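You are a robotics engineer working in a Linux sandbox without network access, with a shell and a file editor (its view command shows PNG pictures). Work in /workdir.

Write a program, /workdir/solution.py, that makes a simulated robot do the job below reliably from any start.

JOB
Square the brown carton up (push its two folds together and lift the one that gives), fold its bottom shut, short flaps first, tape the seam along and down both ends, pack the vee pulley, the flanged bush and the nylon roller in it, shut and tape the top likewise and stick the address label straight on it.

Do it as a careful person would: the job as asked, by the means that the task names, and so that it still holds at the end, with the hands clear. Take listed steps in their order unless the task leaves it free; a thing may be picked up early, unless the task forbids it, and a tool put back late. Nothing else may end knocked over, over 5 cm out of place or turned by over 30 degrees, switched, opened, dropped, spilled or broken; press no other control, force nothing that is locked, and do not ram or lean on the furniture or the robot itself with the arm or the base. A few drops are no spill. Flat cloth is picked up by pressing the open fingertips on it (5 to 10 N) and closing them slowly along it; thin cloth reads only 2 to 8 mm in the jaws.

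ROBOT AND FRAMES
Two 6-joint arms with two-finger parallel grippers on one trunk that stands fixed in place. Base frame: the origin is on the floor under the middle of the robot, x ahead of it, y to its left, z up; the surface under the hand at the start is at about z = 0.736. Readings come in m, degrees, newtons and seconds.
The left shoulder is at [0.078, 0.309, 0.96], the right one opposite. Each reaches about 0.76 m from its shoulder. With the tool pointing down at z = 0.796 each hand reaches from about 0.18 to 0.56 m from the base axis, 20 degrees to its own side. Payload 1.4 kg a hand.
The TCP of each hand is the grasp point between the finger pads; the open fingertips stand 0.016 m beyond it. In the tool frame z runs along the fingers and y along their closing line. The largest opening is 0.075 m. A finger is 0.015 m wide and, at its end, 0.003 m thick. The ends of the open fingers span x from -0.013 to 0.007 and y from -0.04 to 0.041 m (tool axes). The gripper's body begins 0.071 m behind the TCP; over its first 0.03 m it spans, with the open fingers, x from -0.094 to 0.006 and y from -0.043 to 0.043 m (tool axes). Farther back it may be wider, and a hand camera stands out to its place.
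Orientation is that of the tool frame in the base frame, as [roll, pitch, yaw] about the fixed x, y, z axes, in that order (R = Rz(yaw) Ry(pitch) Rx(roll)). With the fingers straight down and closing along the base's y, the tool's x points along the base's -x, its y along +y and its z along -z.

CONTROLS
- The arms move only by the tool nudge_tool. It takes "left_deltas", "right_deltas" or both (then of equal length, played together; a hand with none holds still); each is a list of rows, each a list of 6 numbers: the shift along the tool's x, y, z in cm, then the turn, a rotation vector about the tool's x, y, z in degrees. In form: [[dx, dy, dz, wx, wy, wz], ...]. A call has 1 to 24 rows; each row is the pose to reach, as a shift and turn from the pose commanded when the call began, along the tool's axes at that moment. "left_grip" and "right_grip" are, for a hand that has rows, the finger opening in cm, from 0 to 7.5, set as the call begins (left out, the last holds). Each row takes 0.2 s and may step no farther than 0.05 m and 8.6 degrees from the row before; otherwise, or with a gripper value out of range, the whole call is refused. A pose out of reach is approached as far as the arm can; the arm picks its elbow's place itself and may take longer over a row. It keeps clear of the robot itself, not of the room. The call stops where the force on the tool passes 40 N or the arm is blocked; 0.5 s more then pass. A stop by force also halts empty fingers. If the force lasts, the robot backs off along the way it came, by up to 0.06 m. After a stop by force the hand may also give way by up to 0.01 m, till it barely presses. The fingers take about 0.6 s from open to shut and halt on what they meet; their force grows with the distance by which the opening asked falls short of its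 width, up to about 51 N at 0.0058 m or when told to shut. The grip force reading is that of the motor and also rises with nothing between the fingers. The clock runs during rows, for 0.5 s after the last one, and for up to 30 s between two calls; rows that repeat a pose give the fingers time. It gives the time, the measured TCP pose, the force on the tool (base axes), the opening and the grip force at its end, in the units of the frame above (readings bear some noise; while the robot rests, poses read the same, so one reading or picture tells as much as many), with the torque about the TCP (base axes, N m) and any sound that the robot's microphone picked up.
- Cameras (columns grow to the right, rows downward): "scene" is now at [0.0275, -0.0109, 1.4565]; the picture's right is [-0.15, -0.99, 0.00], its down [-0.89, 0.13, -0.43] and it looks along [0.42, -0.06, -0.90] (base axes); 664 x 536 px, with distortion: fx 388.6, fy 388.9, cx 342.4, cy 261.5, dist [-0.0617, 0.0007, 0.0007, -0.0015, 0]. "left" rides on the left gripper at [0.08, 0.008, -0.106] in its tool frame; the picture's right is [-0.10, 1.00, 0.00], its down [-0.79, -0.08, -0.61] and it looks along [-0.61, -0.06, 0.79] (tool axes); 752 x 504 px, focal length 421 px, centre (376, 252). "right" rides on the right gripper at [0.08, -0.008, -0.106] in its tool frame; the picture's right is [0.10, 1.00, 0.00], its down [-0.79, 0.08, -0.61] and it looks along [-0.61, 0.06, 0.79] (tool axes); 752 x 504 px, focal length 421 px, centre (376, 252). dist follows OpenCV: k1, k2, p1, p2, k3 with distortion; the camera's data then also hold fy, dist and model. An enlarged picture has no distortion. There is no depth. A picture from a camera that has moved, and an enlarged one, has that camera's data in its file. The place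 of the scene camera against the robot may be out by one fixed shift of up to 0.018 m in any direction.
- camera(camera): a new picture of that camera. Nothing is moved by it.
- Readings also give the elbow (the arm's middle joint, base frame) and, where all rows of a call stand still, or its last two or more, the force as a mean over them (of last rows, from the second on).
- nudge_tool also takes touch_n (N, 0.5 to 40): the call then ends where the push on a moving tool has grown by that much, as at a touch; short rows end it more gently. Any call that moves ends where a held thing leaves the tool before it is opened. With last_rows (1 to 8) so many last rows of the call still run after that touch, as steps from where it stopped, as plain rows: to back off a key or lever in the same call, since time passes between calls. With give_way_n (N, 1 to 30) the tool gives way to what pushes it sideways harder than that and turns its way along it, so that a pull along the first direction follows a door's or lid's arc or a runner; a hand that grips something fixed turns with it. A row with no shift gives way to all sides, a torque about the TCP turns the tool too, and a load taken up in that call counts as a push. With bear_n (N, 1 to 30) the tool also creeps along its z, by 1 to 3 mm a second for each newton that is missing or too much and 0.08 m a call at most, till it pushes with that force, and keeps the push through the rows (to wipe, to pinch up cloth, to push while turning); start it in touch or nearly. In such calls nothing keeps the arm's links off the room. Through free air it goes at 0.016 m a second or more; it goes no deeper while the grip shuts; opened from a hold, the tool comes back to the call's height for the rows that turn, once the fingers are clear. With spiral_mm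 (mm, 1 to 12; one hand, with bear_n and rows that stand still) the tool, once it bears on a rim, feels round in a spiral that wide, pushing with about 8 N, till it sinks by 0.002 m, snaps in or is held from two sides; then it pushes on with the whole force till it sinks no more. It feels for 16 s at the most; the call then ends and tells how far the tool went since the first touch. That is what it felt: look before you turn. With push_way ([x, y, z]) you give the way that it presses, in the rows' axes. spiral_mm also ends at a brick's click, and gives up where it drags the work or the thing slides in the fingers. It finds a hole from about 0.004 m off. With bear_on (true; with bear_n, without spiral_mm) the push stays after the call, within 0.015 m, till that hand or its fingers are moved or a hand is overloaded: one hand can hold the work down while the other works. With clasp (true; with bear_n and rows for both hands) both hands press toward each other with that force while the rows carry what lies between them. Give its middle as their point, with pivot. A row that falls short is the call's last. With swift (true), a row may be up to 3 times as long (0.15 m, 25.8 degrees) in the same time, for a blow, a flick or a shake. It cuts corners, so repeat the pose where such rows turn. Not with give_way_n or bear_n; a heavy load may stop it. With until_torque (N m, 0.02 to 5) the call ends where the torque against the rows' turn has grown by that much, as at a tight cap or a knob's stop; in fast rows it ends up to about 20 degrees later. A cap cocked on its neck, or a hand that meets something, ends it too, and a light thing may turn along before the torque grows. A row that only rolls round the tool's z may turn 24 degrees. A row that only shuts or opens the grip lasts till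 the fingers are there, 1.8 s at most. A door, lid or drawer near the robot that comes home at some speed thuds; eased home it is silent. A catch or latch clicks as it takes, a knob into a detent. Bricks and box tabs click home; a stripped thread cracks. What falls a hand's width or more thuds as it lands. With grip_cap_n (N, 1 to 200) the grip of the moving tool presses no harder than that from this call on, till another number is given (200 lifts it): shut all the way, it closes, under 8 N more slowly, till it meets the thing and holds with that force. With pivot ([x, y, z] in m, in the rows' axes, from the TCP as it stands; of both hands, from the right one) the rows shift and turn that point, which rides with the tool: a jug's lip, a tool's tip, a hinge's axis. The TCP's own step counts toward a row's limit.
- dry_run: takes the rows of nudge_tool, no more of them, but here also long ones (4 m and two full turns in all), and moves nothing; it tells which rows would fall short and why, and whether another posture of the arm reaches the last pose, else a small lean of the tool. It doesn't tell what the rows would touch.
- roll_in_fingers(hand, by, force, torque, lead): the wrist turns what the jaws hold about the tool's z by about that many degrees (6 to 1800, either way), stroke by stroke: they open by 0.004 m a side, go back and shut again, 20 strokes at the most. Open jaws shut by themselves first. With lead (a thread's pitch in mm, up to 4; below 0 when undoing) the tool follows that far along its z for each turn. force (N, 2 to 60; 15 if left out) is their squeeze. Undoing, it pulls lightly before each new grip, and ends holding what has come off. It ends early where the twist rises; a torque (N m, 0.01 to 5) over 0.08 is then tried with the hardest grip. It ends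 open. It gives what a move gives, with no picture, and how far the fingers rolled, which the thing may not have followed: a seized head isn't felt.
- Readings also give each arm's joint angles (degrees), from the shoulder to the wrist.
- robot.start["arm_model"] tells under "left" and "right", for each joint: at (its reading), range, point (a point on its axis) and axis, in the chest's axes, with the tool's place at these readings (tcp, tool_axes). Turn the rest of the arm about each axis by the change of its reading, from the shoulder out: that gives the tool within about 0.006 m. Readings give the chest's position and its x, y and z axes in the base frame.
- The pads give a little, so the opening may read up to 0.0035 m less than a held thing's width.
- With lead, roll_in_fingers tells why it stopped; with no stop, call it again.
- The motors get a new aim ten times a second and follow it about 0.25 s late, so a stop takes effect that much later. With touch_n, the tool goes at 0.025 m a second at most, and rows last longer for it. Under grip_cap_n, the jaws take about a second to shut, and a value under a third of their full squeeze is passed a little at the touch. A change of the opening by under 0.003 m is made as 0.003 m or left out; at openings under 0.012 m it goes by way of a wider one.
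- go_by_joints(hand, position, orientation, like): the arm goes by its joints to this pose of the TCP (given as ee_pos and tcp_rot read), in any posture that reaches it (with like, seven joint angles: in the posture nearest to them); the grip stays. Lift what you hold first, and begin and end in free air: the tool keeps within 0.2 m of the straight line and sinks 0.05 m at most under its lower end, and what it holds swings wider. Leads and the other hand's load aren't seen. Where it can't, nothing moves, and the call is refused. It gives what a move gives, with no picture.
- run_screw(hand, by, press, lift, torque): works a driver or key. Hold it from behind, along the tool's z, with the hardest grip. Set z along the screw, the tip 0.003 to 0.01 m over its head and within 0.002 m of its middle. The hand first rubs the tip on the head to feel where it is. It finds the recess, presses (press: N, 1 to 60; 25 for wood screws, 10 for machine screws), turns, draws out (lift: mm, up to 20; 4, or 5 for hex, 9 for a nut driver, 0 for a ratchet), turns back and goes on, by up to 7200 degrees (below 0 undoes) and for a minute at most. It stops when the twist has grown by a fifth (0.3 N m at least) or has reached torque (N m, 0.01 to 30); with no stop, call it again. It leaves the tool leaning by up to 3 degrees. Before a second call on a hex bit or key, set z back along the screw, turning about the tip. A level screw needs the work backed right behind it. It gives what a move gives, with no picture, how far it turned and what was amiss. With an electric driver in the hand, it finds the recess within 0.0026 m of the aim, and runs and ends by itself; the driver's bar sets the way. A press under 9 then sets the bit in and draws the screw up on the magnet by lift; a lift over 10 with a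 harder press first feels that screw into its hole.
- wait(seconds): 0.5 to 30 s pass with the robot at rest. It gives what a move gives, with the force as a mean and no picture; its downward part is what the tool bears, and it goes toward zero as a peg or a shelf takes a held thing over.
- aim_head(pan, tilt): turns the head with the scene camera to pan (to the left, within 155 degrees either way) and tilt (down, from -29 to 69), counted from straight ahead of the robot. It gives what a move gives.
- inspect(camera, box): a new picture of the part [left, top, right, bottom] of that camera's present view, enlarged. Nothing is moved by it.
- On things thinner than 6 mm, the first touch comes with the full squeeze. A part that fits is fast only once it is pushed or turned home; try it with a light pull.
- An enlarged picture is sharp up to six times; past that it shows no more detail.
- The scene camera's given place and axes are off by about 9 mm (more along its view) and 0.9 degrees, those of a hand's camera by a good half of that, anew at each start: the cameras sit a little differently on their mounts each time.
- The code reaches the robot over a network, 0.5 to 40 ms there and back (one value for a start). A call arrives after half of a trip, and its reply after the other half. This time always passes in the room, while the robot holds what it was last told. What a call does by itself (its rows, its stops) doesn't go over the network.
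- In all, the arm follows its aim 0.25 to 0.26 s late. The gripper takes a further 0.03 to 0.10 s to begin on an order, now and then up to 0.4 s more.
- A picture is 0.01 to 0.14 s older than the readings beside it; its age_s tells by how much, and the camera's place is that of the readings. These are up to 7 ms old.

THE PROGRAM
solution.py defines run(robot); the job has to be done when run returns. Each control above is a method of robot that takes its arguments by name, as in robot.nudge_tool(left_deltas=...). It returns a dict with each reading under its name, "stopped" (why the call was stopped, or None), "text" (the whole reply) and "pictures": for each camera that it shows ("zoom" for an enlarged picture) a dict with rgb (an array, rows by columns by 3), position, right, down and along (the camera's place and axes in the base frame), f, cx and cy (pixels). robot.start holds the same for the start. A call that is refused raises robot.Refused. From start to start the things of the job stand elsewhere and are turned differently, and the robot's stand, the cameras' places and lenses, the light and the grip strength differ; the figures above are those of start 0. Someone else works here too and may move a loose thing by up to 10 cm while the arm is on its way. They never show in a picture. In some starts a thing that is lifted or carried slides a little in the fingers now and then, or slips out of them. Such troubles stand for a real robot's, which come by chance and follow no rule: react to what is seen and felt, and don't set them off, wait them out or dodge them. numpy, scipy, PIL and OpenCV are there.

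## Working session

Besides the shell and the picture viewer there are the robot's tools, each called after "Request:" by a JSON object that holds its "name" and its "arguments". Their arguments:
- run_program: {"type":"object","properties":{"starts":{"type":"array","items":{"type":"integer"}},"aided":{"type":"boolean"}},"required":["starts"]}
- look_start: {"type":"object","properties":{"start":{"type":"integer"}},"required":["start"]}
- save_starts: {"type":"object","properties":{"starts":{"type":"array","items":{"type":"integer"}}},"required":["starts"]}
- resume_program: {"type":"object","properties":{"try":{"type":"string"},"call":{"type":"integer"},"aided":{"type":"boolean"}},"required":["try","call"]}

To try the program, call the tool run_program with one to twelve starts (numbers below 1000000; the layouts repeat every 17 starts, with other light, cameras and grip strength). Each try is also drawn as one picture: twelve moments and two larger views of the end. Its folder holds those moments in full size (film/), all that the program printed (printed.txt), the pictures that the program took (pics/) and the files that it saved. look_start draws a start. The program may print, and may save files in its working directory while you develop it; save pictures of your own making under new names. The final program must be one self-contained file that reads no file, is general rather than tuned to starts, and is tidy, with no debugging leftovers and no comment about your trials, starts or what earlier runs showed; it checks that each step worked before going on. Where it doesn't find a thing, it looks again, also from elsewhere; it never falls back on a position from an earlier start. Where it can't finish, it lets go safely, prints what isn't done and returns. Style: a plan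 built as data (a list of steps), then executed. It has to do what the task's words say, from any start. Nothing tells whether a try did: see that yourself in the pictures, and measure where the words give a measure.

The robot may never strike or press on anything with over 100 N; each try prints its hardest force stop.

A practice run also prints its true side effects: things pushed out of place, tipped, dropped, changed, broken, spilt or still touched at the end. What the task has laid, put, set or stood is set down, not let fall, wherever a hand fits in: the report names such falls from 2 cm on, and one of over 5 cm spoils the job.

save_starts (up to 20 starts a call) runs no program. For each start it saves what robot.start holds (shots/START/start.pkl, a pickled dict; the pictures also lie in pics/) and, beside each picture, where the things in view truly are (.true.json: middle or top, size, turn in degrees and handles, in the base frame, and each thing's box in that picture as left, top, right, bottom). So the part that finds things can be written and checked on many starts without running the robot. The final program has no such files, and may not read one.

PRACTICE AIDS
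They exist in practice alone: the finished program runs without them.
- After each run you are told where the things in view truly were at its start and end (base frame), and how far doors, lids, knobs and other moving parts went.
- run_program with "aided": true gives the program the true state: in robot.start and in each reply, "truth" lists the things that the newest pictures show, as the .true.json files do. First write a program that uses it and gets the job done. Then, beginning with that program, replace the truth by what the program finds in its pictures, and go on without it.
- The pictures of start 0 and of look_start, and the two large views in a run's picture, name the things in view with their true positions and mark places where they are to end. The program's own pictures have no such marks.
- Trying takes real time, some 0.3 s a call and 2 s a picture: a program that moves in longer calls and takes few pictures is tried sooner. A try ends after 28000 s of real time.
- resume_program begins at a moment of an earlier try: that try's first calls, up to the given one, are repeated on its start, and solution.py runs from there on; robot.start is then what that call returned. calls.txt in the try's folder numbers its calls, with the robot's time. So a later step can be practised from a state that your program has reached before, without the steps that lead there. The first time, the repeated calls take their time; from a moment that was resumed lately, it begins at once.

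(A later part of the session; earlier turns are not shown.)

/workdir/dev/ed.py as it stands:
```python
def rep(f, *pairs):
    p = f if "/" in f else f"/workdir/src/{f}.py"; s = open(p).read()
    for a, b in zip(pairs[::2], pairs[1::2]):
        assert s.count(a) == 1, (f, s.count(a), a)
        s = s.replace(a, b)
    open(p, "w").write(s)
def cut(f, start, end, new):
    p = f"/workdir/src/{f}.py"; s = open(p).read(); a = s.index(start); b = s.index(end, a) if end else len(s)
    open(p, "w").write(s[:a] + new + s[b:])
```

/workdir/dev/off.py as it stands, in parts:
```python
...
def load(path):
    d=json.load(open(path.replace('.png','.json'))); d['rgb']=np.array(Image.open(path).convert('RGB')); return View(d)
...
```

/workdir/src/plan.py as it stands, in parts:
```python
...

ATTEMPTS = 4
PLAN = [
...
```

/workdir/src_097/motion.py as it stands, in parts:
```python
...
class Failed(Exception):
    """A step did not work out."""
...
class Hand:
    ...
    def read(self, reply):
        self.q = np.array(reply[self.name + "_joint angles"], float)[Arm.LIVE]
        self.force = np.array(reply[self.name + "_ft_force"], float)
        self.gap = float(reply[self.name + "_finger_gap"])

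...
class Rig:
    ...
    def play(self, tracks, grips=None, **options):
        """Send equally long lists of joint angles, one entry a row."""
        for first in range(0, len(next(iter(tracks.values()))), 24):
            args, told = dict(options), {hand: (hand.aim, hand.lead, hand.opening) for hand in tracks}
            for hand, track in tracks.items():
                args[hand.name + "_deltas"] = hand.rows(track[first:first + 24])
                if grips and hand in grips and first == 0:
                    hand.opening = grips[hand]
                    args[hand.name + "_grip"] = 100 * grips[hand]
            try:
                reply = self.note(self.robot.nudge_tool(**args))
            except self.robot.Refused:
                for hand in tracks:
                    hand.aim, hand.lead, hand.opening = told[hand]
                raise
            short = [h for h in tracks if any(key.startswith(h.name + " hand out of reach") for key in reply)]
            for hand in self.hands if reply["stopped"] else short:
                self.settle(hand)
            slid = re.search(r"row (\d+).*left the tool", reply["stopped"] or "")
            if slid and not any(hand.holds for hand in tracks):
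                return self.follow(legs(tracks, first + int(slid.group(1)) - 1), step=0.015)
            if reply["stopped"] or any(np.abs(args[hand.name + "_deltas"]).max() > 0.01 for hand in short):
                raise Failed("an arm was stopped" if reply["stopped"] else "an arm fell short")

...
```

Request:
{"name": "run_program", "arguments": {"starts": [1000,1001,1002,1003,1004,1005]}}

```text
start 1000: the program ran to its end; ended at 1306 s after 659 calls; force stops 0; side effects: none; picture: runs/101_start1000/film.png
truly, at the start (base frame, m): brown carton middle [0.435, -0.176, 0.746], turned -84.0 degrees; vee pulley middle [0.313, 0.13, 0.758], turned -100.0 degrees; brown carton inside top [0.393, -0.18, 0.822], turned -84.0 degrees; flanged bush middle [0.455, 0.051, 0.759], turned 112.0 degrees; nylon roller middle [0.555, -0.031, 0.76], turned 145.0 degrees; address label middle [0.487, 0.188, 0.819], turned -100.0 degrees; top nut middle [0.333, 0.515, 0.751], turned 96.0 degrees; brown carton front bottom flap middle [0.349, -0.185, 0.746], turned to 0.0 degrees (shut 90.0, open 0.0); die spring middle [0.441, 0.486, 0.769], turned -84.0 degrees; brown carton left bottom flap middle [0.349, -0.154, 0.752], turned to 0.0 degrees (shut 90.0, open 0.0); brown carton back bottom flap middle [0.365, -0.334, 0.755], turned to 0.0 degrees (shut 90.0, open 0.0); brown carton left wall middle [0.431, -0.146, 0.752], turned to 2.0 degrees (shut 90.0, open 0.0); brown carton back wall middle [0.45, -0.325, 0.755], turned to 178.0 degrees (shut 90.0, open 0.0); backing plate middle [0.419, 0.604, 0.754], turned -87.0 degrees; strip guide middle [0.292, 0.667, 0.749], turned -78.0 degrees; brown carton left top flap middle [0.513, -0.137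, 0.752], turned to 0.0 degrees (shut 90.0, open 0.0)
truly, at the end (base frame, m): brown carton middle [0.4, -0.13, 0.794], turned 141.0 degrees; vee pulley middle [0.496, -0.116, 0.765], turned -84.0 degrees; nylon roller middle [0.409, -0.045, 0.767], turned 123.0 degrees; address label middle [0.469, -0.042, 0.844], turned -129.0 degrees; die spring middle [0.441, 0.486, 0.769], turned -84.0 degrees; top nut middle [0.333, 0.515, 0.751], turned 96.0 degrees; headed punch middle [0.524, 0.56, 0.781], turned -84.0 degrees; backing plate middle [0.419, 0.604, 0.754], turned -87.0 degrees; headed punch middle [0.519, 0.609, 0.781], turned -84.0 degrees; punch block middle [0.522, 0.585, 0.758], turned -84.0 degrees; strip guide middle [0.292, 0.667, 0.749], turned -78.0 degrees; label feeder middle [0.519, 0.182, 0.781], turned -100.0 degrees
truly, parts that move: brown carton front bottom flap turns from 90 (shut) to 0 (open) degrees: 0 at the start, -0.5 to 90.5 on the way, 90 at the end; brown carton left bottom flap turns from 90 (shut) to 0 (open) degrees: 0 at the start, -5.4 to 158.3 on the way, 89.7 at the end; brown carton back bottom flap turns from 90 (shut) to 0 (open) degrees: 0 at the start, -19.3 to 90.5 on the way, 90 at the end; brown carton left wall turns from 90 (shut) to 0 (open) degrees: 2 at the start, 2 to 135 on the way, 87.5 at the end; brown carton back wall turns from 90 (shut) to 0 (open) degrees: 178 at the start, 45 to 178 on the way, 92.5 at the end; brown carton left top flap turns from 90 (shut) to 0 (open) degrees: 0 at the start, -1.2 to 139.8 on the way, 90 at the end; brown carton front top flap turns from 90 (shut) to 0 (open) degrees: 0 at the start, -1.6 to 90.3 on the way, 90.2 at the end; brown carton back top flap turns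 from 90 (shut) to 0 (open) degrees: 0 at the start, -2.7 to 90.3 on the way, 90.3 at the end
The carton is packed, taped and labelled.

start 1001: the program ran to its end; ended at 1536 s after 766 calls; force stops 0; side effects: none; picture: runs/101_start1001/film.png
truly, at the start (base frame, m): brown carton middle [0.494, -0.17, 0.741], turned -57.0 degrees; vee pulley middle [0.344, -0.015, 0.753], turned 47.0 degrees; brown carton inside top [0.459, -0.193, 0.818], turned -57.0 degrees; flanged bush middle [0.392, 0.083, 0.754], turned 37.0 degrees; nylon roller middle [0.347, 0.16, 0.755], turned 145.0 degrees; address label middle [0.556, 0.063, 0.814], turned -102.0 degrees; brown carton left bottom flap middle [0.409, -0.189, 0.747], turned to 0.0 degrees (shut 90.0, open 0.0); brown carton front bottom flap middle [0.422, -0.217, 0.741], turned to 0.0 degrees (shut 90.0, open 0.0); top nut middle [0.378, 0.483, 0.746], turned 93.0 degrees; brown carton left wall middle [0.478, -0.145, 0.747], turned to 2.0 degrees (shut 90.0, open 0.0); die spring middle [0.485, 0.448, 0.764], turned -87.0 degrees; brown carton left top flap middle [0.547, -0.1, 0.747], turned to 0.0 degrees (shut 90.0, open 0.0); brown carton back bottom flap middle [0.504, -0.343, 0.75], turned to 0.0 degrees (shut 90.0, open 0.0); strip guide middle [0.347, 0.637, 0.745], turned -81.0 degrees; brown carton front top flap middle [0.567, -0.123, 0.741], turned to 0.0 degrees (shut 90.0, open 0.0); backing plate middle [0.47, 0.567, 0.749], turned -90.0 degrees
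truly, at the end (base frame, m): brown carton middle [0.361, -0.169, 0.789], turned 132.0 degrees; nylon roller middle [0.383, -0.088, 0.762], turned 125.0 degrees; address label middle [0.444, -0.095, 0.839], turned -139.0 degrees; top nut middle [0.378, 0.483, 0.746], turned 93.0 degrees; die spring middle [0.485, 0.448, 0.764], turned -87.0 degrees; backing plate middle [0.47, 0.567, 0.749], turned -90.0 degrees; headed punch middle [0.572, 0.517, 0.777], turned -87.0 degrees; headed punch middle [0.57, 0.567, 0.777], turned -87.0 degrees; punch block middle [0.571, 0.542, 0.753], turned -87.0 degrees; red tape gun middle [0.533, -0.6, 0.768], turned 25.0 degrees; brown carton front top flap middle [0.389, -0.144, 0.837], turned to 90.2 degrees (shut 90.0, open 0.0)
truly, parts that move: brown carton left bottom flap turns from 90 (shut) to 0 (open) degrees: 0 at the start, -5.2 to 157.6 on the way, 89.7 at the end; brown carton front bottom flap turns from 90 (shut) to 0 (open) degrees: 0 at the start, -0.2 to 90.5 on the way, 90 at the end; brown carton left wall turns from 90 (shut) to 0 (open) degrees: 2 at the start, 2 to 135 on the way, 87.5 at the end; brown carton left top flap turns from 90 (shut) to 0 (open) degrees: 0 at the start, -1.3 to 139.8 on the way, 90 at the end; brown carton back bottom flap turns from 90 (shut) to 0 (open) degrees: 0 at the start, -20.9 to 90.5 on the way, 90 at the end; brown carton front top flap turns from 90 (shut) to 0 (open) degrees: 0 at the start, -0.8 to 90.3 on the way, 90.2 at the end; brown carton back top flap turns from 90 (shut) to 0 (open) degrees: 0 at the start, -1.4 to 90.3 on the way, 90.3 at the end; brown carton back wall turns from 90 (shut) to 0 (open) degrees: 178 at the start, 45 to 178 on the way, 92.5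 at the end
Attempt 1 to push the carton's folds together and lift one did not work: the fold does not give.
The carton is packed, taped and labelled.

start 1002: the program ran to its end; ended at 1321 s after 669 calls; force stops 0; side effects: none; picture: runs/101_start1002/film.png
truly, at the start (base frame, m): vee pulley middle [0.353, -0.112, 0.756], turned -144.0 degrees; brown carton inside top [0.488, -0.235, 0.82], turned -132.0 degrees; flanged bush middle [0.542, 0.141, 0.757], turned 5.0 degrees; nylon roller middle [0.394, 0.21, 0.758], turned 155.0 degrees; address label middle [0.629, 0.028, 0.817], turned -103.0 degrees; brown carton back bottom flap middle [0.355, -0.318, 0.752], turned to 0.0 degrees (shut 90.0, open 0.0); brown carton front bottom flap middle [0.455, -0.206, 0.743], turned to 0.0 degrees (shut 90.0, open 0.0); brown carton left bottom flap middle [0.478, -0.186, 0.75], turned to 0.0 degrees (shut 90.0, open 0.0); brown carton back wall middle [0.419, -0.375, 0.752], turned to 178.0 degrees (shut 90.0, open 0.0); brown carton left wall middle [0.539, -0.241, 0.75], turned to 2.0 degrees (shut 90.0, open 0.0); brown carton back top flap middle [0.484, -0.433, 0.752], turned to 0.0 degrees (shut 90.0, open 0.0); brown carton front top flap middle [0.583, -0.321, 0.743], turned to 0.0 degrees (shut 90.0, open 0.0); brown carton left top flap middle [0.601, -0.296, 0.75], turned to 0.0 degrees (shut 90.0, open 0.0); label feeder middle [0.662, 0.021, 0.779], turned -103.0 degrees; die spring middle [0.524, 0.406, 0.767], turned -91.0 degrees; top nut middle [0.42, 0.448, 0.749], turned 89.0 degrees
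truly, at the end (base frame, m): brown carton middle [0.374, -0.202, 0.791], turned 133.0 degrees; vee pulley middle [0.48, -0.206, 0.763], turned -134.0 degrees; flanged bush middle [0.423, -0.151, 0.76], turned -22.0 degrees; nylon roller middle [0.397, -0.118, 0.765], turned 125.0 degrees; address label middle [0.454, -0.123, 0.842], turned -138.0 degrees; top nut middle [0.42, 0.448, 0.749], turned 89.0 degrees; die spring middle [0.524, 0.406, 0.767], turned -91.0 degrees; strip guide middle [0.399, 0.604, 0.747], turned -85.0 degrees; backing plate middle [0.517, 0.526, 0.752], turned -94.0 degrees; headed punch middle [0.616, 0.469, 0.779], turned -91.0 degrees; headed punch middle [0.617, 0.519, 0.779], turned -91.0 degrees; punch block middle [0.616, 0.494, 0.756], turned -91.0 degrees; red tape gun middle [0.512, -0.667, 0.771], turned -15.0 degrees; brown carton front top flap middle [0.402, -0.176, 0.84], turned to 90.2 degrees (shut 90.0, open 0.0); brown carton left top flap middle [0.474, -0.199, 0.836], turned to 89.9 degrees (shut 90.0, open 0.0)
truly, parts that move: brown carton back bottom flap turns from 90 (shut) to 0 (open) degrees: 0 at the start, -17.2 to 90.5 on the way, 90 at the end; brown carton front bottom flap turns from 90 (shut) to 0 (open) degrees: 0 at the start, -1.1 to 90.5 on the way, 90 at the end; brown carton left bottom flap turns from 90 (shut) to 0 (open) degrees: 0 at the start, -5.3 to 159.1 on the way, 89.7 at the end; brown carton back wall turns from 90 (shut) to 0 (open) degrees: 178 at the start, 45 to 178 on the way, 92.5 at the end; brown carton left wall turns from 90 (shut) to 0 (open) degrees: 2 at the start, 2 to 135 on the way, 87.5 at the end; brown carton back top flap turns from 90 (shut) to 0 (open) degrees: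 0 at the start, 0 to 89.8 on the way, 89.8 at the end; brown carton front top flap turns from 90 (shut) to 0 (open) degrees: 0 at the start, -1.1 to 90.3 on the way, 90.2 at the end; brown carton left top flap turns from 90 (shut) to 0 (open) degrees: 0 at the start, -0.9 to 142.8 on the way, 89.9 at the end
Attempt 1 to make room for the carton did not work: the fingers missed the vee pulley.
The carton is packed, taped and labelled.

start 1003: the program ran to its end; ended at 1496 s after 770 calls; force stops 0; side effects: none; picture: runs/101_start1003/film.png
truly, at the start (base frame, m): vee pulley middle [0.318, 0.02, 0.758], turned -1.0 degrees; brown carton inside top [0.32, -0.159, 0.823], turned -105.0 degrees; flanged bush middle [0.392, 0.043, 0.759], turned -118.0 degrees; nylon roller middle [0.286, 0.132, 0.76], turned 162.0 degrees; address label middle [0.454, 0.148, 0.82], turned -85.0 degrees; brown carton left wall middle [0.369, -0.142, 0.753], turned to 2.0 degrees (shut 90.0, open 0.0); brown carton left bottom flap middle [0.289, -0.12, 0.753], turned to 0.0 degrees (shut 90.0, open 0.0); brown carton front bottom flap middle [0.278, -0.148, 0.746], turned to 0.0 degrees (shut 90.0, open 0.0); brown carton left top flap middle [0.448, -0.164, 0.753], turned to 0.0 degrees (shut 90.0, open 0.0); brown carton front top flap middle [0.444, -0.194, 0.746], turned to 0.0 degrees (shut 90.0, open 0.0); top nut middle [0.36, 0.481, 0.751], turned 87.0 degrees; brown carton back wall middle [0.321, -0.315, 0.755], turned to 178.0 degrees (shut 90.0, open 0.0); brown carton back bottom flap middle [0.238, -0.292, 0.755], turned to 0.0 degrees (shut 90.0, open 0.0); brown carton back top flap middle [0.404, -0.338, 0.755], turned to 0.0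 degrees (shut 90.0, open 0.0); die spring middle [0.463, 0.437, 0.769], turned -93.0 degrees; strip guide middle [0.343, 0.637, 0.75], turned -87.0 degrees
truly, at the end (base frame, m): brown carton middle [0.337, -0.219, 0.794], turned 136.0 degrees; nylon roller middle [0.353, -0.136, 0.768], turned -162.0 degrees; address label middle [0.411, -0.138, 0.844], turned -136.0 degrees; top nut middle [0.36, 0.481, 0.751], turned 87.0 degrees; die spring middle [0.463, 0.437, 0.769], turned -93.0 degrees; red tape gun middle [0.386, -0.556, 0.773], turned -1.0 degrees; backing plate middle [0.459, 0.557, 0.754], turned -96.0 degrees; headed punch middle [0.556, 0.497, 0.782], turned -93.0 degrees; strip guide middle [0.343, 0.637, 0.75], turned -87.0 degrees; headed punch middle [0.559, 0.547, 0.782], turned -93.0 degrees; punch block middle [0.557, 0.522, 0.758], turned -93.0 degrees; label feeder middle [0.487, 0.15, 0.782], turned -85.0 degrees; brown carton front top flap middle [0.363, -0.192, 0.842], turned to 90.2 degrees (shut 90.0, open 0.0); brown carton left top flap middle [0.437, -0.211, 0.839], turned to 90.0 degrees (shut 90.0, open 0.0)
truly, parts that move: brown carton left wall turns from 90 (shut) to 0 (open) degrees: 2 at the start, 2 to 135 on the way, 87.8 at the end; brown carton left bottom flap turns from 90 (shut) to 0 (open) degrees: 0 at the start, -6.3 to 159 on the way, 89.7 at the end; brown carton front bottom flap turns from 90 (shut) to 0 (open) degrees: 0 at the start, -0.2 to 90.5 on the way, 90 at the end; brown carton left top flap turns from 90 (shut) to 0 (open) degrees: 0 at the start, -0.9 to 139.8 on the way, 90 at the end; brown carton front top flap turns from 90 (shut) to 0 (open) degrees: 0 at the start, -7.4 to 90.3 on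 the way, 90.2 at the end; brown carton back wall turns from 90 (shut) to 0 (open) degrees: 178 at the start, 45 to 178 on the way, 92.2 at the end; brown carton back bottom flap turns from 90 (shut) to 0 (open) degrees: 0 at the start, -17.6 to 90.5 on the way, 90 at the end; brown carton back top flap turns from 90 (shut) to 0 (open) degrees: 0 at the start, -0.8 to 90.3 on the way, 90.3 at the end
Attempt 1 to pack the nylon roller did not work: an arm was stopped.
Attempt 1 to tape the top did not work: an arm was stopped.
The carton is packed, taped and labelled.

start 1004: the program ran to its end; ended at 1316 s after 666 calls; force stops 0; side effects: none; picture: runs/101_start1004/film.png
truly, at the start (base frame, m): brown carton middle [0.49, -0.159, 0.744], turned -65.0 degrees; vee pulley middle [0.414, 0.057, 0.756], turned 175.0 degrees; brown carton inside top [0.452, -0.177, 0.821], turned -65.0 degrees; flanged bush middle [0.535, 0.022, 0.757], turned -169.0 degrees; nylon roller middle [0.341, -0.032, 0.758], turned 177.0 degrees; address label middle [0.506, 0.164, 0.817], turned -95.0 degrees; brown carton left bottom flap middle [0.403, -0.167, 0.751], turned to 0.0 degrees (shut 90.0, open 0.0); brown carton front bottom flap middle [0.412, -0.196, 0.744], turned to 0.0 degrees (shut 90.0, open 0.0); brown carton left wall middle [0.477, -0.132, 0.751], turned to 2.0 degrees (shut 90.0, open 0.0); brown carton back bottom flap middle [0.476, -0.331, 0.753], turned to 0.0 degrees (shut 90.0, open 0.0); top nut middle [0.449, 0.536, 0.749], turned 88.0 degrees; brown carton left top flap middle [0.552, -0.097, 0.751], turned to 0.0 degrees (shut 90.0, open 0.0); brown carton back wall middle [0.554, -0.295, 0.753], turned to 178.0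 degrees (shut 90.0, open 0.0); brown carton front top flap middle [0.568, -0.122, 0.744], turned to 0.0 degrees (shut 90.0, open 0.0); die spring middle [0.553, 0.493, 0.767], turned -92.0 degrees; brown carton back top flap middle [0.632, -0.258, 0.753], turned to 0.0 degrees (shut 90.0, open 0.0)
truly, at the end (base frame, m): brown carton middle [0.395, -0.131, 0.792], turned 139.0 degrees; nylon roller middle [0.41, -0.046, 0.765], turned -174.0 degrees; address label middle [0.466, -0.046, 0.842], turned -132.0 degrees; top nut middle [0.449, 0.536, 0.749], turned 88.0 degrees; die spring middle [0.553, 0.493, 0.767], turned -92.0 degrees; red tape gun middle [0.5, -0.593, 0.771], turned -3.0 degrees; backing plate middle [0.546, 0.614, 0.752], turned -95.0 degrees; headed punch middle [0.644, 0.556, 0.78], turned -92.0 degrees; label feeder middle [0.539, 0.161, 0.78], turned -95.0 degrees
truly, parts that move: brown carton left bottom flap turns from 90 (shut) to 0 (open) degrees: 0 at the start, -5.7 to 159 on the way, 89.7 at the end; brown carton front bottom flap turns from 90 (shut) to 0 (open) degrees: 0 at the start, -0.9 to 90.6 on the way, 90 at the end; brown carton left wall turns from 90 (shut) to 0 (open) degrees: 2 at the start, 2 to 135 on the way, 87.9 at the end; brown carton back bottom flap turns from 90 (shut) to 0 (open) degrees: 0 at the start, -19.1 to 90.5 on the way, 90 at the end; brown carton left top flap turns from 90 (shut) to 0 (open) degrees: 0 at the start, -1.1 to 139.8 on the way, 90 at the end; brown carton back wall turns from 90 (shut) to 0 (open) degrees: 178 at the start, 45 to 178 on the way, 92.1 at the end; brown carton front top flap turns from 90 (shut) to 0 (open) degrees: 0 at the start, -1.3 to 90.3 on the way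, 90.2 at the end; brown carton back top flap turns from 90 (shut) to 0 (open) degrees: 0 at the start, -1 to 90.3 on the way, 90.3 at the end
The carton is packed, taped and labelled.

start 1005: the program ran to its end; ended at 1393 s after 709 calls; force stops 0; side effects: none; picture: runs/101_start1005/film.png
truly, at the start (base frame, m): brown carton middle [0.432, -0.128, 0.742], turned -128.0 degrees; vee pulley middle [0.494, 0.066, 0.754], turned 146.0 degrees; brown carton inside top [0.399, -0.102, 0.819], turned -128.0 degrees; flanged bush middle [0.532, 0.156, 0.755], turned 103.0 degrees; nylon roller middle [0.389, 0.07, 0.756], turned -55.0 degrees; address label middle [0.642, 0.051, 0.815], turned -98.0 degrees; brown carton back bottom flap middle [0.272, -0.192, 0.751], turned to 0.0 degrees (shut 90.0, open 0.0); brown carton front bottom flap middle [0.364, -0.074, 0.742], turned to 0.0 degrees (shut 90.0, open 0.0); brown carton left bottom flap middle [0.386, -0.053, 0.748], turned to 0.0 degrees (shut 90.0, open 0.0); brown carton back wall middle [0.339, -0.245, 0.751], turned to 178.0 degrees (shut 90.0, open 0.0); brown carton left wall middle [0.451, -0.104, 0.748], turned to 2.0 degrees (shut 90.0, open 0.0); brown carton back top flap middle [0.407, -0.299, 0.751], turned to 0.0 degrees (shut 90.0, open 0.0); brown carton front top flap middle [0.5, -0.181, 0.742], turned to 0.0 degrees (shut 90.0, open 0.0); brown carton left top flap middle [0.516, -0.155, 0.748], turned to 0.0 degrees (shut 90.0, open 0.0); label feeder middle [0.675, 0.046, 0.778], turned -98.0 degrees
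truly, at the end (base frame, m): brown carton middle [0.394, -0.186, 0.79], turned 135.0 degrees; nylon roller middle [0.409, -0.099, 0.763], turned -100.0 degrees; address label middle [0.468, -0.107, 0.84], turned -135.0 degrees; red tape gun middle [0.401, -0.518, 0.769], turned 9.0 degrees; top nut middle [0.446, 0.558, 0.747], turned 84.0 degrees; die spring middle [0.546, 0.507, 0.765], turned -96.0 degrees; backing plate middle [0.549, 0.628, 0.75], turned -99.0 degrees; headed punch middle [0.643, 0.562, 0.778], turned -96.0 degrees; brown carton front top flap middle [0.421, -0.159, 0.838], turned to 90.2 degrees (shut 90.0, open 0.0)
truly, parts that move: brown carton back bottom flap turns from 90 (shut) to 0 (open) degrees: 0 at the start, -17.5 to 90.4 on the way, 90 at the end; brown carton front bottom flap turns from 90 (shut) to 0 (open) degrees: 0 at the start, -0.1 to 90.5 on the way, 90 at the end; brown carton left bottom flap turns from 90 (shut) to 0 (open) degrees: 0 at the start, -5.5 to 158 on the way, 89.7 at the end; brown carton back wall turns from 90 (shut) to 0 (open) degrees: 178 at the start, 45 to 178 on the way, 92.5 at the end; brown carton left wall turns from 90 (shut) to 0 (open) degrees: 2 at the start, 2 to 135 on the way, 87.5 at the end; brown carton back top flap turns from 90 (shut) to 0 (open) degrees: 0 at the start, -0.8 to 90.3 on the way, 90.3 at the end; brown carton front top flap turns from 90 (shut) to 0 (open) degrees: 0 at the start, -2.6 to 90.3 on the way, 90.2 at the end; brown carton left top flap turns from 90 (shut) to 0 (open) degrees: 0 at the start, -1.2 to 139.8 on the way, 89.9 at the end
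Attempt 1 to tape the bottom did not work: an arm was stopped.
The carton is packed, taped and labelled.
```

```bash
cd /workdir && python dev/sheet.py 101; grep -h -i "stop" runs/101_start100[35]/calls.txt | cut -c1-160 | head; python dev/build.py UNTIL=4
```

```text
(no output)
```

View /workdir/my/a.png

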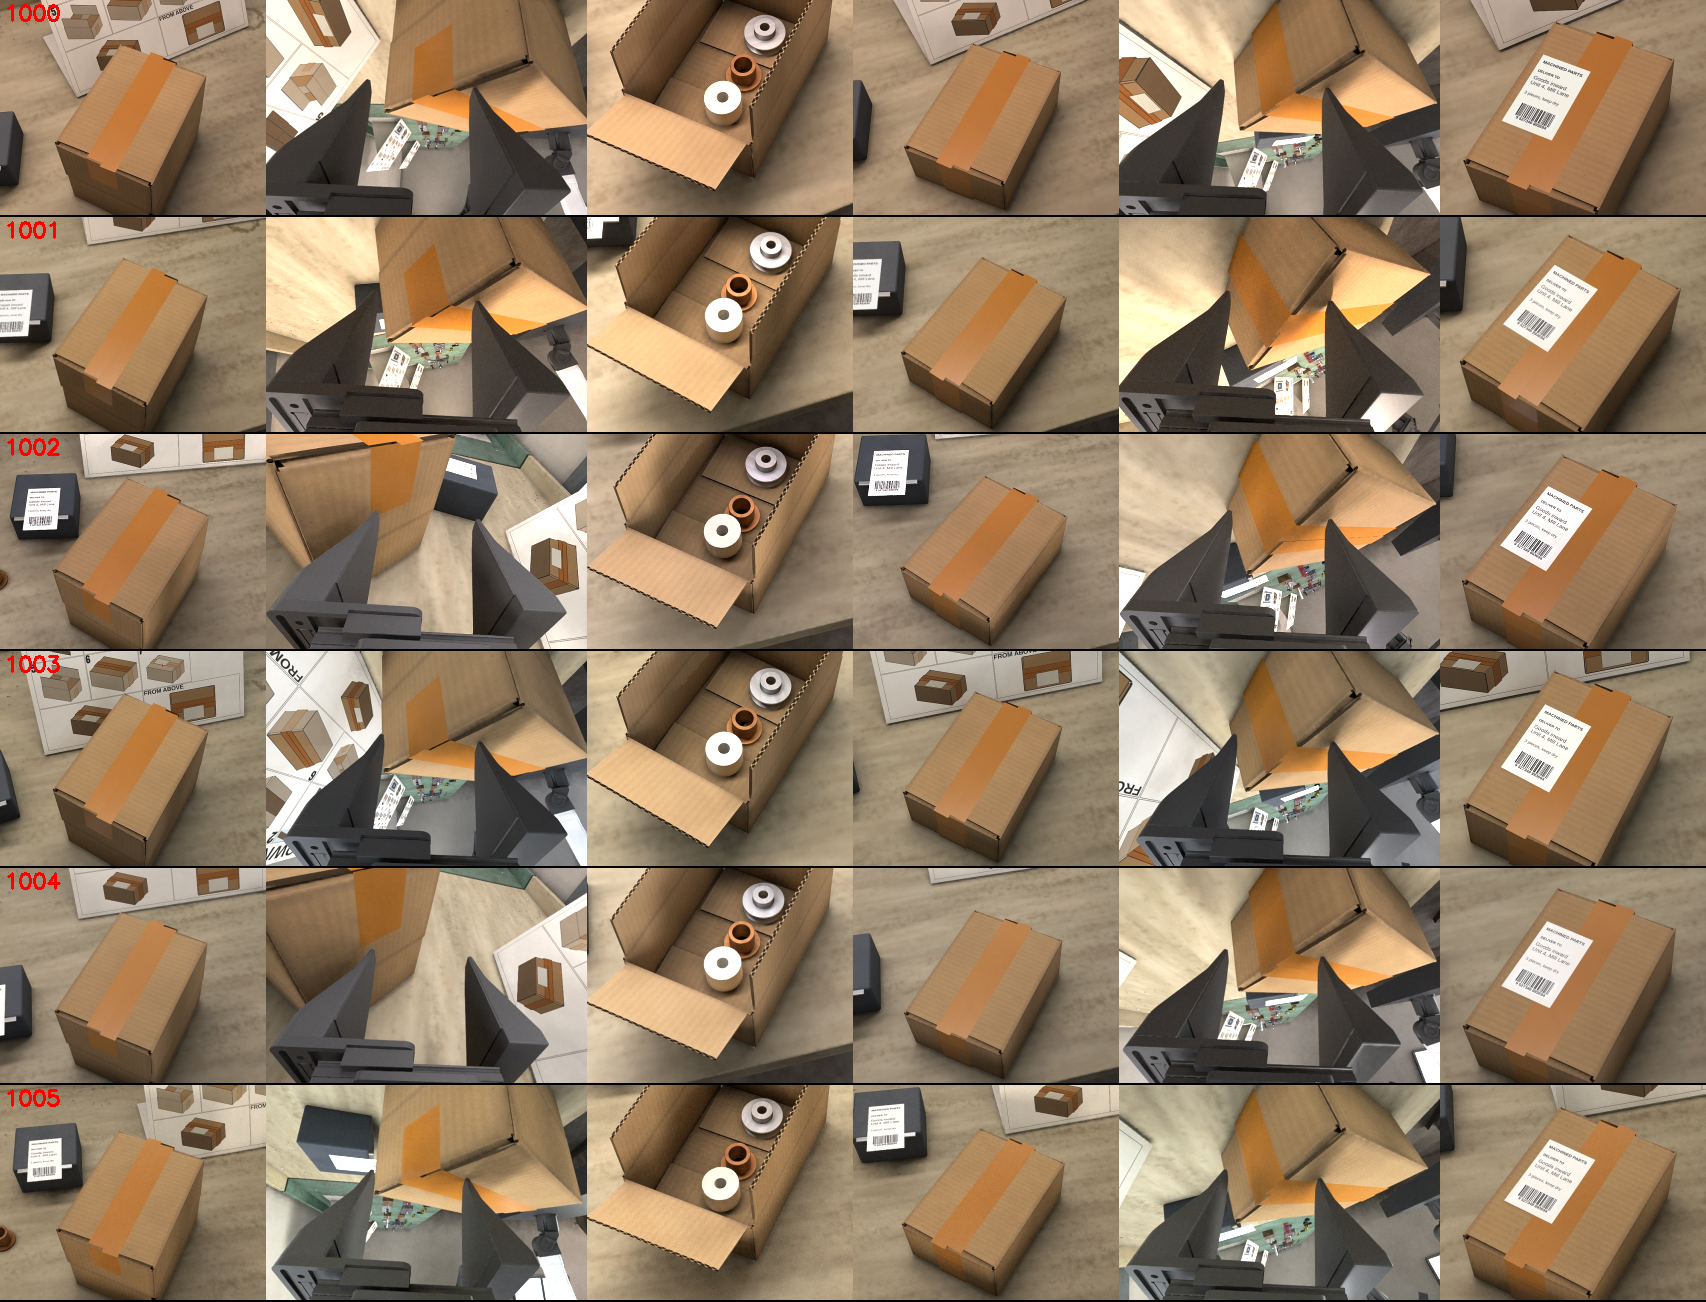

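```bash
cd /workdir && tail -1 solution.py && ls runs | tail -1
```

```text
UNTIL=4
101_start1005
```

Request:
{"name": "run_program", "arguments": {"starts": [1001,49], "aided": true}}

```text
start 1001: the program ran to its end; ended at 263 s after 172 calls; force stops 0; side effects: none; picture: runs/102_start1001/film.png
truly, at the start (base frame, m): brown carton middle [0.494, -0.17, 0.741], turned -57.0 degrees; vee pulley middle [0.344, -0.015, 0.753], turned 47.0 degrees; brown carton inside top [0.459, -0.193, 0.818], turned -57.0 degrees; flanged bush middle [0.392, 0.083, 0.754], turned 37.0 degrees; nylon roller middle [0.347, 0.16, 0.755], turned 145.0 degrees; address label middle [0.556, 0.063, 0.814], turned -102.0 degrees; brown carton left bottom flap middle [0.409, -0.189, 0.747], turned to 0.0 degrees (shut 90.0, open 0.0); brown carton front bottom flap middle [0.422, -0.217, 0.741], turned to 0.0 degrees (shut 90.0, open 0.0); top nut middle [0.378, 0.483, 0.746], turned 93.0 degrees; brown carton left wall middle [0.478, -0.145, 0.747], turned to 2.0 degrees (shut 90.0, open 0.0); die spring middle [0.485, 0.448, 0.764], turned -87.0 degrees; brown carton left top flap middle [0.547, -0.1, 0.747], turned to 0.0 degrees (shut 90.0, open 0.0); brown carton back bottom flap middle [0.504, -0.343, 0.75], turned to 0.0 degrees (shut 90.0, open 0.0); strip guide middle [0.347, 0.637, 0.745], turned -81.0 degrees; brown carton front top flap middle [0.567, -0.123, 0.741], turned to 0.0 degrees (shut 90.0, open 0.0); backing plate middle [0.47, 0.567, 0.749], turned -90.0 degrees
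truly, at the end (base frame, m): brown carton middle [0.432, -0.168, 0.741], turned -76.0 degrees; vee pulley middle [0.549, 0.3, 0.753], turned 95.0 degrees; brown carton inside top [0.392, -0.178, 0.818], turned -76.0 degrees; address label middle [0.556, 0.063, 0.814], turned -102.0 degrees; brown carton back bottom flap middle [0.383, -0.326, 0.796], turned to 0.3 degrees (shut 90.0, open 0.0); brown carton right bottom flap middle [0.396, -0.359, 0.767], turned to 0.1 degrees (shut 90.0, open 0.0); brown carton back wall middle [0.467, -0.305, 0.796], turned to 160.1 degrees (shut 90.0, open 0.0); red tape gun middle [0.536, -0.597, 0.768], turned 27.0 degrees; brown carton back top flap middle [0.551, -0.283, 0.796], turned to 0.0 degrees (shut 90.0, open 0.0)
truly, parts that move: brown carton left bottom flap turns from 90 (shut) to 0 (open) degrees: 0 at the start, 0 to 0 on the way, 0 at the end; brown carton front bottom flap turns from 90 (shut) to 0 (open) degrees: 0 at the start, 0 to 0.2 on the way, 0.2 at the end; brown carton left wall turns from 90 (shut) to 0 (open) degrees: 2 at the start, 2 to 54.2 on the way, 19.9 at the end; brown carton left top flap turns from 90 (shut) to 0 (open) degrees: 0 at the start, 0 to 0 on the way, -0 at the end; brown carton back bottom flap turns from 90 (shut) to 0 (open) degrees: 0 at the start, 0 to 0.5 on the way, 0.3 at the end; brown carton front top flap turns from 90 (shut) to 0 (open) degrees: 0 at the start, 0 to 0 on the way, 0 at the end; brown carton back top flap turns from 90 (shut) to 0 (open) degrees: 0 at the start, 0 to 0 on the way, 0 at the end; brown carton back wall turns from 90 (shut) to 0 (open) degrees: 178 at the start, 125.8 to 178 on the way, 160.1 at the end

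start 49: the program ran to its end; ended at 286 s after 198 calls; force stops 0; side effects: none; picture: runs/102_start49/film.png
truly, at the start (base frame, m): brown carton middle [0.594, -0.165, 0.739], turned -57.0 degrees; vee pulley middle [0.444, -0.011, 0.751], turned 47.0 degrees; brown carton inside top [0.559, -0.188, 0.816], turned -57.0 degrees; flanged bush middle [0.492, 0.087, 0.752], turned 37.0 degrees; nylon roller middle [0.447, 0.165, 0.753], turned 145.0 degrees; address label middle [0.655, 0.068, 0.812], turned -102.0 degrees; top nut middle [0.478, 0.488, 0.744], turned 93.0 degrees; brown carton left bottom flap middle [0.509, -0.185, 0.745], turned to 0.0 degrees (shut 90.0, open 0.0); brown carton front bottom flap middle [0.522, -0.212, 0.739], turned to 0.0 degrees (shut 90.0, open 0.0); strip guide middle [0.446, 0.641, 0.743], turned -81.0 degrees; die spring middle [0.585, 0.452, 0.762], turned -87.0 degrees; brown carton left wall middle [0.578, -0.14, 0.745], turned to 2.0 degrees (shut 90.0, open 0.0); backing plate middle [0.57, 0.572, 0.747], turned -90.0 degrees; brown carton back bottom flap middle [0.603, -0.338, 0.748], turned to 0.0 degrees (shut 90.0, open 0.0); headed punch middle [0.672, 0.521, 0.775], turned -87.0 degrees; brown carton left top flap middle [0.647, -0.095, 0.745], turned to 0.0 degrees (shut 90.0, open 0.0)
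truly, at the end (base frame, m): brown carton middle [0.457, -0.151, 0.739], turned -88.0 degrees; vee pulley middle [0.538, 0.222, 0.751], turned 81.0 degrees; brown carton inside top [0.415, -0.153, 0.816], turned -88.0 degrees; address label middle [0.655, 0.068, 0.812], turned -102.0 degrees; brown carton back bottom flap middle [0.375, -0.295, 0.792], turned to 0.5 degrees (shut 90.0, open 0.0); brown carton right bottom flap middle [0.38, -0.33, 0.764], turned to -0.1 degrees (shut 90.0, open 0.0); brown carton back wall middle [0.461, -0.292, 0.793], turned to 160.6 degrees (shut 90.0, open 0.0); brown carton right top flap middle [0.545, -0.325, 0.764], turned to -0.0 degrees (shut 90.0, open 0.0); brown carton back top flap middle [0.548, -0.29, 0.793], turned to 0.0 degrees (shut 90.0, open 0.0)
truly, parts that move: brown carton left bottom flap turns from 90 (shut) to 0 (open) degrees: 0 at the start, 0 to 0.1 on the way, 0.1 at the end; brown carton front bottom flap turns from 90 (shut) to 0 (open) degrees: 0 at the start, 0 to 0 on the way, 0 at the end; brown carton left wall turns from 90 (shut) to 0 (open) degrees: 2 at the start, 2 to 53.8 on the way, 19.4 at the end; brown carton back bottom flap turns from 90 (shut) to 0 (open) degrees: 0 at the start, 0 to 0.5 on the way, 0.5 at the end; brown carton left top flap turns from 90 (shut) to 0 (open) degrees: 0 at the start, 0 to 0 on the way, 0 at the end; brown carton front top flap turns from 90 (shut) to 0 (open) degrees: 0 at the start, 0 to 0 on the way, 0 at the end; brown carton back wall turns from 90 (shut) to 0 (open) degrees: 178 at the start, 126.2 to 178 on the way, 160.6 at the end; brown carton back top flap turns from 90 (shut) to 0 (open) degrees: 0 at the start, 0 to 0 on the way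, 0 at the end
Attempt 1 to make room for the carton did not work: an arm was stopped.
```

```bash
cd /workdir && python dev/build.py && python - <<'E'
import glob,re
for d in sorted(glob.glob('runs/098_*')+glob.glob('runs/101_*')+glob.glob('runs/097_start38')):
    s=''.join('n' if 'nudge' in l else '.' for l in open(d+'/calls.txt'))
    print(d[5:],[(m.start(),len(m[0])) for m in re.finditer('n{14,}',s[:330])][:7])
E
ls shots | tr '\n' ' '; grep -E "touch|seated|14 N|24 N" runs/102_start1001/say.txt | cut -c1-100
```

```text
097_start38 [(151, 15), (177, 14), (203, 15)]
098_start100 [(151, 14), (176, 14), (195, 15), (219, 15)]
098_start101 [(128, 14)]
098_start102 [(164, 15)]
098_start103 [(200, 14)]
098_start104 [(151, 14)]
098_start105 [(128, 15)]
101_start1000 [(161, 14)]
101_start1001 [(153, 14), (172, 15), (198, 15), (222, 15), (242, 15)]
101_start1002 [(148, 14)]
101_start1003 [(168, 15)]
101_start1004 [(174, 14)]
101_start1005 [(152, 14)]
0 1 10 11 12 13 14 15 16 2 3 4 5 6 7 8 9 155 touch [1 4]
161 seated [2 5] 370
162 14 N [6 5] [ 0.448 -0.222  0.748] az=-73 nz=90 th=3 [0 0 0 0] gaps 0 0 lag [62 44 -9] [-68  22  
163 24 N [10 -1] [ 0.454 -0.225  0.746] az=-72 nz=90 th=2 [0 0 0 0] gaps 0 0 lag [98 93 -8] [-105   
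```

Request:
{"name": "save_starts", "arguments": {"starts": [49,50,51,52,53,54,55,56,57,58,59,60,61,62,63,64,65,66,67,68]}}

```text
shots/49: start.pkl, pics/000_scene.true.json, pics/000_right.true.json, pics/000_left.true.json
shots/50: start.pkl, pics/000_scene.true.json, pics/000_right.true.json, pics/000_left.true.json
shots/51: start.pkl, pics/000_scene.true.json, pics/000_right.true.json, pics/000_left.true.json
shots/52: start.pkl, pics/000_scene.true.json, pics/000_right.true.json, pics/000_left.true.json
shots/53: start.pkl, pics/000_scene.true.json, pics/000_right.true.json, pics/000_left.true.json
shots/54: start.pkl, pics/000_scene.true.json, pics/000_right.true.json, pics/000_left.true.json
shots/55: start.pkl, pics/000_scene.true.json, pics/000_right.true.json, pics/000_left.true.json
shots/56: start.pkl, pics/000_scene.true.json, pics/000_right.true.json, pics/000_left.true.json
shots/57: start.pkl, pics/000_scene.true.json, pics/000_right.true.json, pics/000_left.true.json
shots/58: start.pkl, pics/000_scene.true.json, pics/000_right.true.json, pics/000_left.true.json
shots/59: start.pkl, pics/000_scene.true.json, pics/000_right.true.json, pics/000_left.true.json
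shots/60: start.pkl, pics/000_scene.true.json, pics/000_right.true.json, pics/000_left.true.json
shots/61: start.pkl, pics/000_scene.true.json, pics/000_right.true.json, pics/000_left.true.json
shots/62: start.pkl, pics/000_scene.true.json, pics/000_right.true.json, pics/000_left.true.json
shots/63: start.pkl, pics/000_scene.true.json, pics/000_right.true.json, pics/000_left.true.json
shots/64: start.pkl, pics/000_scene.true.json, pics/000_right.true.json, pics/000_left.true.json
shots/65: start.pkl, pics/000_scene.true.json, pics/000_right.true.json, pics/000_left.true.json
shots/66: start.pkl, pics/000_scene.true.json, pics/000_right.true.json, pics/000_left.true.json
shots/67: start.pkl, pics/000_scene.true.json, pics/000_right.true.json, pics/000_left.true.json
shots/68: start.pkl, pics/000_scene.true.json, pics/000_right.true.json, pics/000_left.true.json
```

```bash
cd /workdir && head -c 300 shots/49/pics/000_scene.true.json; echo; cat > dev/t_shift.py <<'E'
"""How far the things of each saved start stand from those of its layout's first start."""
import json,glob,os,numpy as np
def things(s):
    out={}
    for f in glob.glob(f'/workdir/shots/{s}/pics/*.true.json'):
        J=json.load(open(f)); J=J if isinstance(J,list) else next(v for v in J.values() if isinstance(v,list))
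        for t in J:
            if 'middle' in t: out[t['name']]=np.array(t['middle'])
    return out
S=sorted(int(s) for s in os.listdir('/workdir/shots')); odd=[]
for s in S:
    a,b=things(s%17),things(s); d=np.median([b[k]-a[k] for k in a if k in b],axis=0)
    if np.abs(d[:2]).max()>0.003: odd.append((s,s%17,(1000*d[:2]).round().astype(int).tolist()))
print(len(S),'starts; shifted:',odd)
E
python dev/t_shift.py
```

```text
{"time_s": 0.0, "things": [{"name": "brown carton", "centre": [0.594, -0.165, 0.739], "size": [0.21, 0.096, 0.004], "yaw": -57.0, "tilt": 0, "foot_top_z": [0.737, 0.741]}, {"name": "vee pulley", "centre": [0.444, -0.011, 0.751], "size": [0.054, 0.054, 0.028], "yaw": 47.0, "tilt": 0, "foot_top_z": [0
numpy/_core/fromnumeric.py:3860: RuntimeWarning: Mean of empty slice.
  return _methods._mean(a, axis=axis, dtype=dtype,
numpy/_core/_methods.py:144: RuntimeWarning: invalid value encountered in scalar divide
  ret = ret.dtype.type(ret / rcount)
Traceback (most recent call last):
  File "/workdir/dev/t_shift.py", line 13, in <module>
    if np.abs(d[:2]).max()>0.003: odd.append((s,s%17,(1000*d[:2]).round().astype(int).tolist()))
              ~^^^^
IndexError: invalid index to scalar variable.
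```

Request:
{"name": "run_program", "arguments": {"starts": [49], "aided": true}}

```text
start 49: the program ran to its end; ended at 232 s after 182 calls; force stops 0; side effects: none; picture: runs/104_start49/film.png
truly, at the start (base frame, m): brown carton middle [0.594, -0.165, 0.739], turned -57.0 degrees; vee pulley middle [0.444, -0.011, 0.751], turned 47.0 degrees; brown carton inside top [0.559, -0.188, 0.816], turned -57.0 degrees; flanged bush middle [0.492, 0.087, 0.752], turned 37.0 degrees; nylon roller middle [0.447, 0.165, 0.753], turned 145.0 degrees; address label middle [0.655, 0.068, 0.812], turned -102.0 degrees; top nut middle [0.478, 0.488, 0.744], turned 93.0 degrees; brown carton left bottom flap middle [0.509, -0.185, 0.745], turned to 0.0 degrees (shut 90.0, open 0.0); brown carton front bottom flap middle [0.522, -0.212, 0.739], turned to 0.0 degrees (shut 90.0, open 0.0); strip guide middle [0.446, 0.641, 0.743], turned -81.0 degrees; die spring middle [0.585, 0.452, 0.762], turned -87.0 degrees; brown carton left wall middle [0.578, -0.14, 0.745], turned to 2.0 degrees (shut 90.0, open 0.0); backing plate middle [0.57, 0.572, 0.747], turned -90.0 degrees; brown carton back bottom flap middle [0.603, -0.338, 0.748], turned to 0.0 degrees (shut 90.0, open 0.0); headed punch middle [0.672, 0.521, 0.775], turned -87.0 degrees; brown carton left top flap middle [0.647, -0.095, 0.745], turned to 0.0 degrees (shut 90.0, open 0.0)
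truly, at the end (base frame, m): brown carton middle [0.594, -0.165, 0.739], turned -57.0 degrees; vee pulley middle [0.444, -0.011, 0.751], turned 47.0 degrees; brown carton inside top [0.559, -0.188, 0.816], turned -57.0 degrees; flanged bush middle [0.384, 0.131, 0.752], turned 19.0 degrees; nylon roller middle [0.428, 0.187, 0.753], turned 144.0 degrees; address label middle [0.655, 0.068, 0.812], turned -102.0 degrees
truly, parts that move: brown carton left bottom flap turns from 90 (shut) to 0 (open) degrees: 0 at the start, 0 to 0 on the way, 0 at the end; brown carton front bottom flap turns from 90 (shut) to 0 (open) degrees: 0 at the start, 0 to 0 on the way, 0 at the end; brown carton left wall turns from 90 (shut) to 0 (open) degrees: 2 at the start, 2 to 2 on the way, 2 at the end; brown carton back bottom flap turns from 90 (shut) to 0 (open) degrees: 0 at the start, 0 to 0 on the way, 0 at the end; brown carton left top flap turns from 90 (shut) to 0 (open) degrees: 0 at the start, 0 to 0 on the way, 0 at the end; brown carton front top flap turns from 90 (shut) to 0 (open) degrees: 0 at the start, 0 to 0 on the way, 0 at the end; brown carton back wall turns from 90 (shut) to 0 (open) degrees: 178 at the start, 178 to 178 on the way, 178 at the end; brown carton back top flap turns from 90 (shut) to 0 (open) degrees: 0 at the start, 0 to 0 on the way, 0 at the end
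Attempt 1 to make room for the carton did not work: an arm was stopped.
Attempt 2 to make room for the carton did not work: an arm was stopped.
Attempt 3 to make room for the carton did not work: an arm was stopped.
Attempt 4 to make room for the carton did not work: an arm was stopped.
Could not make room for the carton: an arm was stopped.
```

```bash
cd /workdir && sed -i "s/'middle'/'centre'/g" dev/t_shift.py && python dev/t_shift.py; sed -n '/== 1 /,$p' runs/104_start49/say.txt | cut -c1-135 | grep -v "at failure" | head -50; grep -E " ! |FAILED|gap" runs/102_start49/say.txt | grep -v gaps| cut -c1-130
```

```text
37 starts; shifted: [(49, 15, [100, 5])]
75 == 1 find the things t=115
77 see leaflet a=0.99 s=0.74 [ 0.831 -0.312  0.744] -3
81 see carton a=0.99 s=0.99 [ 0.62 -0.23  0.75] az=-58 nz=90 th=2 [0 0 0 0]
83 see gun a=1.00 s=0.92 [ 0.625 -0.594  0.744] 25
85 see label a=0.99 s=1.00 [0.646 0.068 0.744] -12 err [-9  0] 0.1
87 see gun a=0.86 s=0.93 [ 0.624 -0.594  0.744] 25
89 see label a=0.95 s=1.00 [0.644 0.067 0.744] -12 err [-11  -1] -0.2
91 see vee pulley a=0.99 s=0.75 [ 0.432 -0.009  0.744] 0 err [-12   2] 0.0
93 see flanged bush a=0.74 s=0.00 [0.481 0.088 0.744] 0 err [-11   1] -0.0
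95 see nylon roller a=0.98 s=0.67 [0.436 0.167 0.744] 0 err [-11   2] 0.0
95 places [ 0.43 -0.22  0.75] [ 0.47  -0.044  0.867] az=-35 nz=0 th=90 [0 0 0 0]
95 == 2 make room for the carton t=132
97 see nylon roller a=0.98 s=0.67 [0.435 0.166 0.744] 0 err [-12   1] 0.0
97 aside nylon roller left 30 [0.38  0.22  0.744]
100 see nylon roller a=0.97 s=0.34 [0.43  0.169 0.744] 0 err [-17   4] 0.0
103 gap 0.043
104 ! nudge_tool stopped=stopped in row 5 (left hand): the held thing left the tool; the commanded pose is now the  {}
107 FAILED an arm was stopped <- make_room put_aside pick follow play
116 see nylon roller a=0.98 s=0.69 [0.416 0.188 0.744] 0 err [-12   1] 0.0
118 see flanged bush a=0.79 s=0.00 [0.481 0.087 0.744] 0 err [-11   0] -0.0
118 aside flanged bush left 30 [0.46  0.3   0.744]
122 see flanged bush a=0.64 s=-0.00 [0.476 0.09  0.744] 0 err [-16   3] -0.0
125 gap 0.0316
126 ! nudge_tool stopped=stopped in row 6 (left hand): the held thing left the tool; the commanded pose is now the  {}
129 FAILED an arm was stopped <- make_room put_aside pick follow play
138 see nylon roller a=0.98 s=0.68 [0.416 0.188 0.744] 0 err [-12   1] 0.0
140 see flanged bush a=0.72 s=0.00 [0.442 0.109 0.744] 0 err [-11   1] -0.0
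140 aside flanged bush left 30 [0.46  0.3   0.744]
144 see flanged bush a=0.60 s=0.00 [0.436 0.111 0.744] 0 err [-17   3] -0.0
147 gap 0.0314
148 ! nudge_tool stopped=stopped in row 5 (left hand): the held thing left the tool; the commanded pose is now the  {}
151 FAILED an arm was stopped <- make_room put_aside pick follow play
160 see nylon roller a=0.98 s=0.69 [0.416 0.188 0.744] 0 err [-12   1] 0.0
162 see flanged bush a=0.72 s=0.00 [0.422 0.115 0.744] 0 err [-10   2] -0.0
162 aside flanged bush left 30 [0.46  0.3   0.744]
166 see flanged bush a=0.67 s=-0.00 [0.417 0.116 0.744] 0 err [-15   3] -0.0
169 gap 0.0312
170 ! nudge_tool stopped=stopped in row 6 (left hand): the held thing left the tool; the commanded pose is now the  {}
173 FAILED an arm was stopped <- make_room put_aside pick follow play
103 gap 0.043
122 gap 0.0312
141 gap 0.053
144 ! nudge_tool stopped=stopped in row 4 (left hand): the held thing left the tool; the commanded pose is now the  {}
147 FAILED an arm was stopped <- make_room put_aside put ease_down follow play
```

```bash
cd /workdir && grep "at failure" runs/104_start49/say.txt | grep -o "gaps.*" | cut -c1-12 | tr '\n' ' '; python - <<'E'
exec(open('dev/ed.py').read())
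rep("plan", "ATTEMPTS = 4", "ATTEMPTS = 8")
rep("motion", '''            if reply["stopped"] or any(''', '''            if slid:
                raise Failed("a thing has slipped out of the fingers")
            if reply["stopped"] or any(''')
E
python dev/build.py
```

```text
gaps 0 75 la gaps 1 75 la gaps 0 75 la gaps 0 75 la 
```

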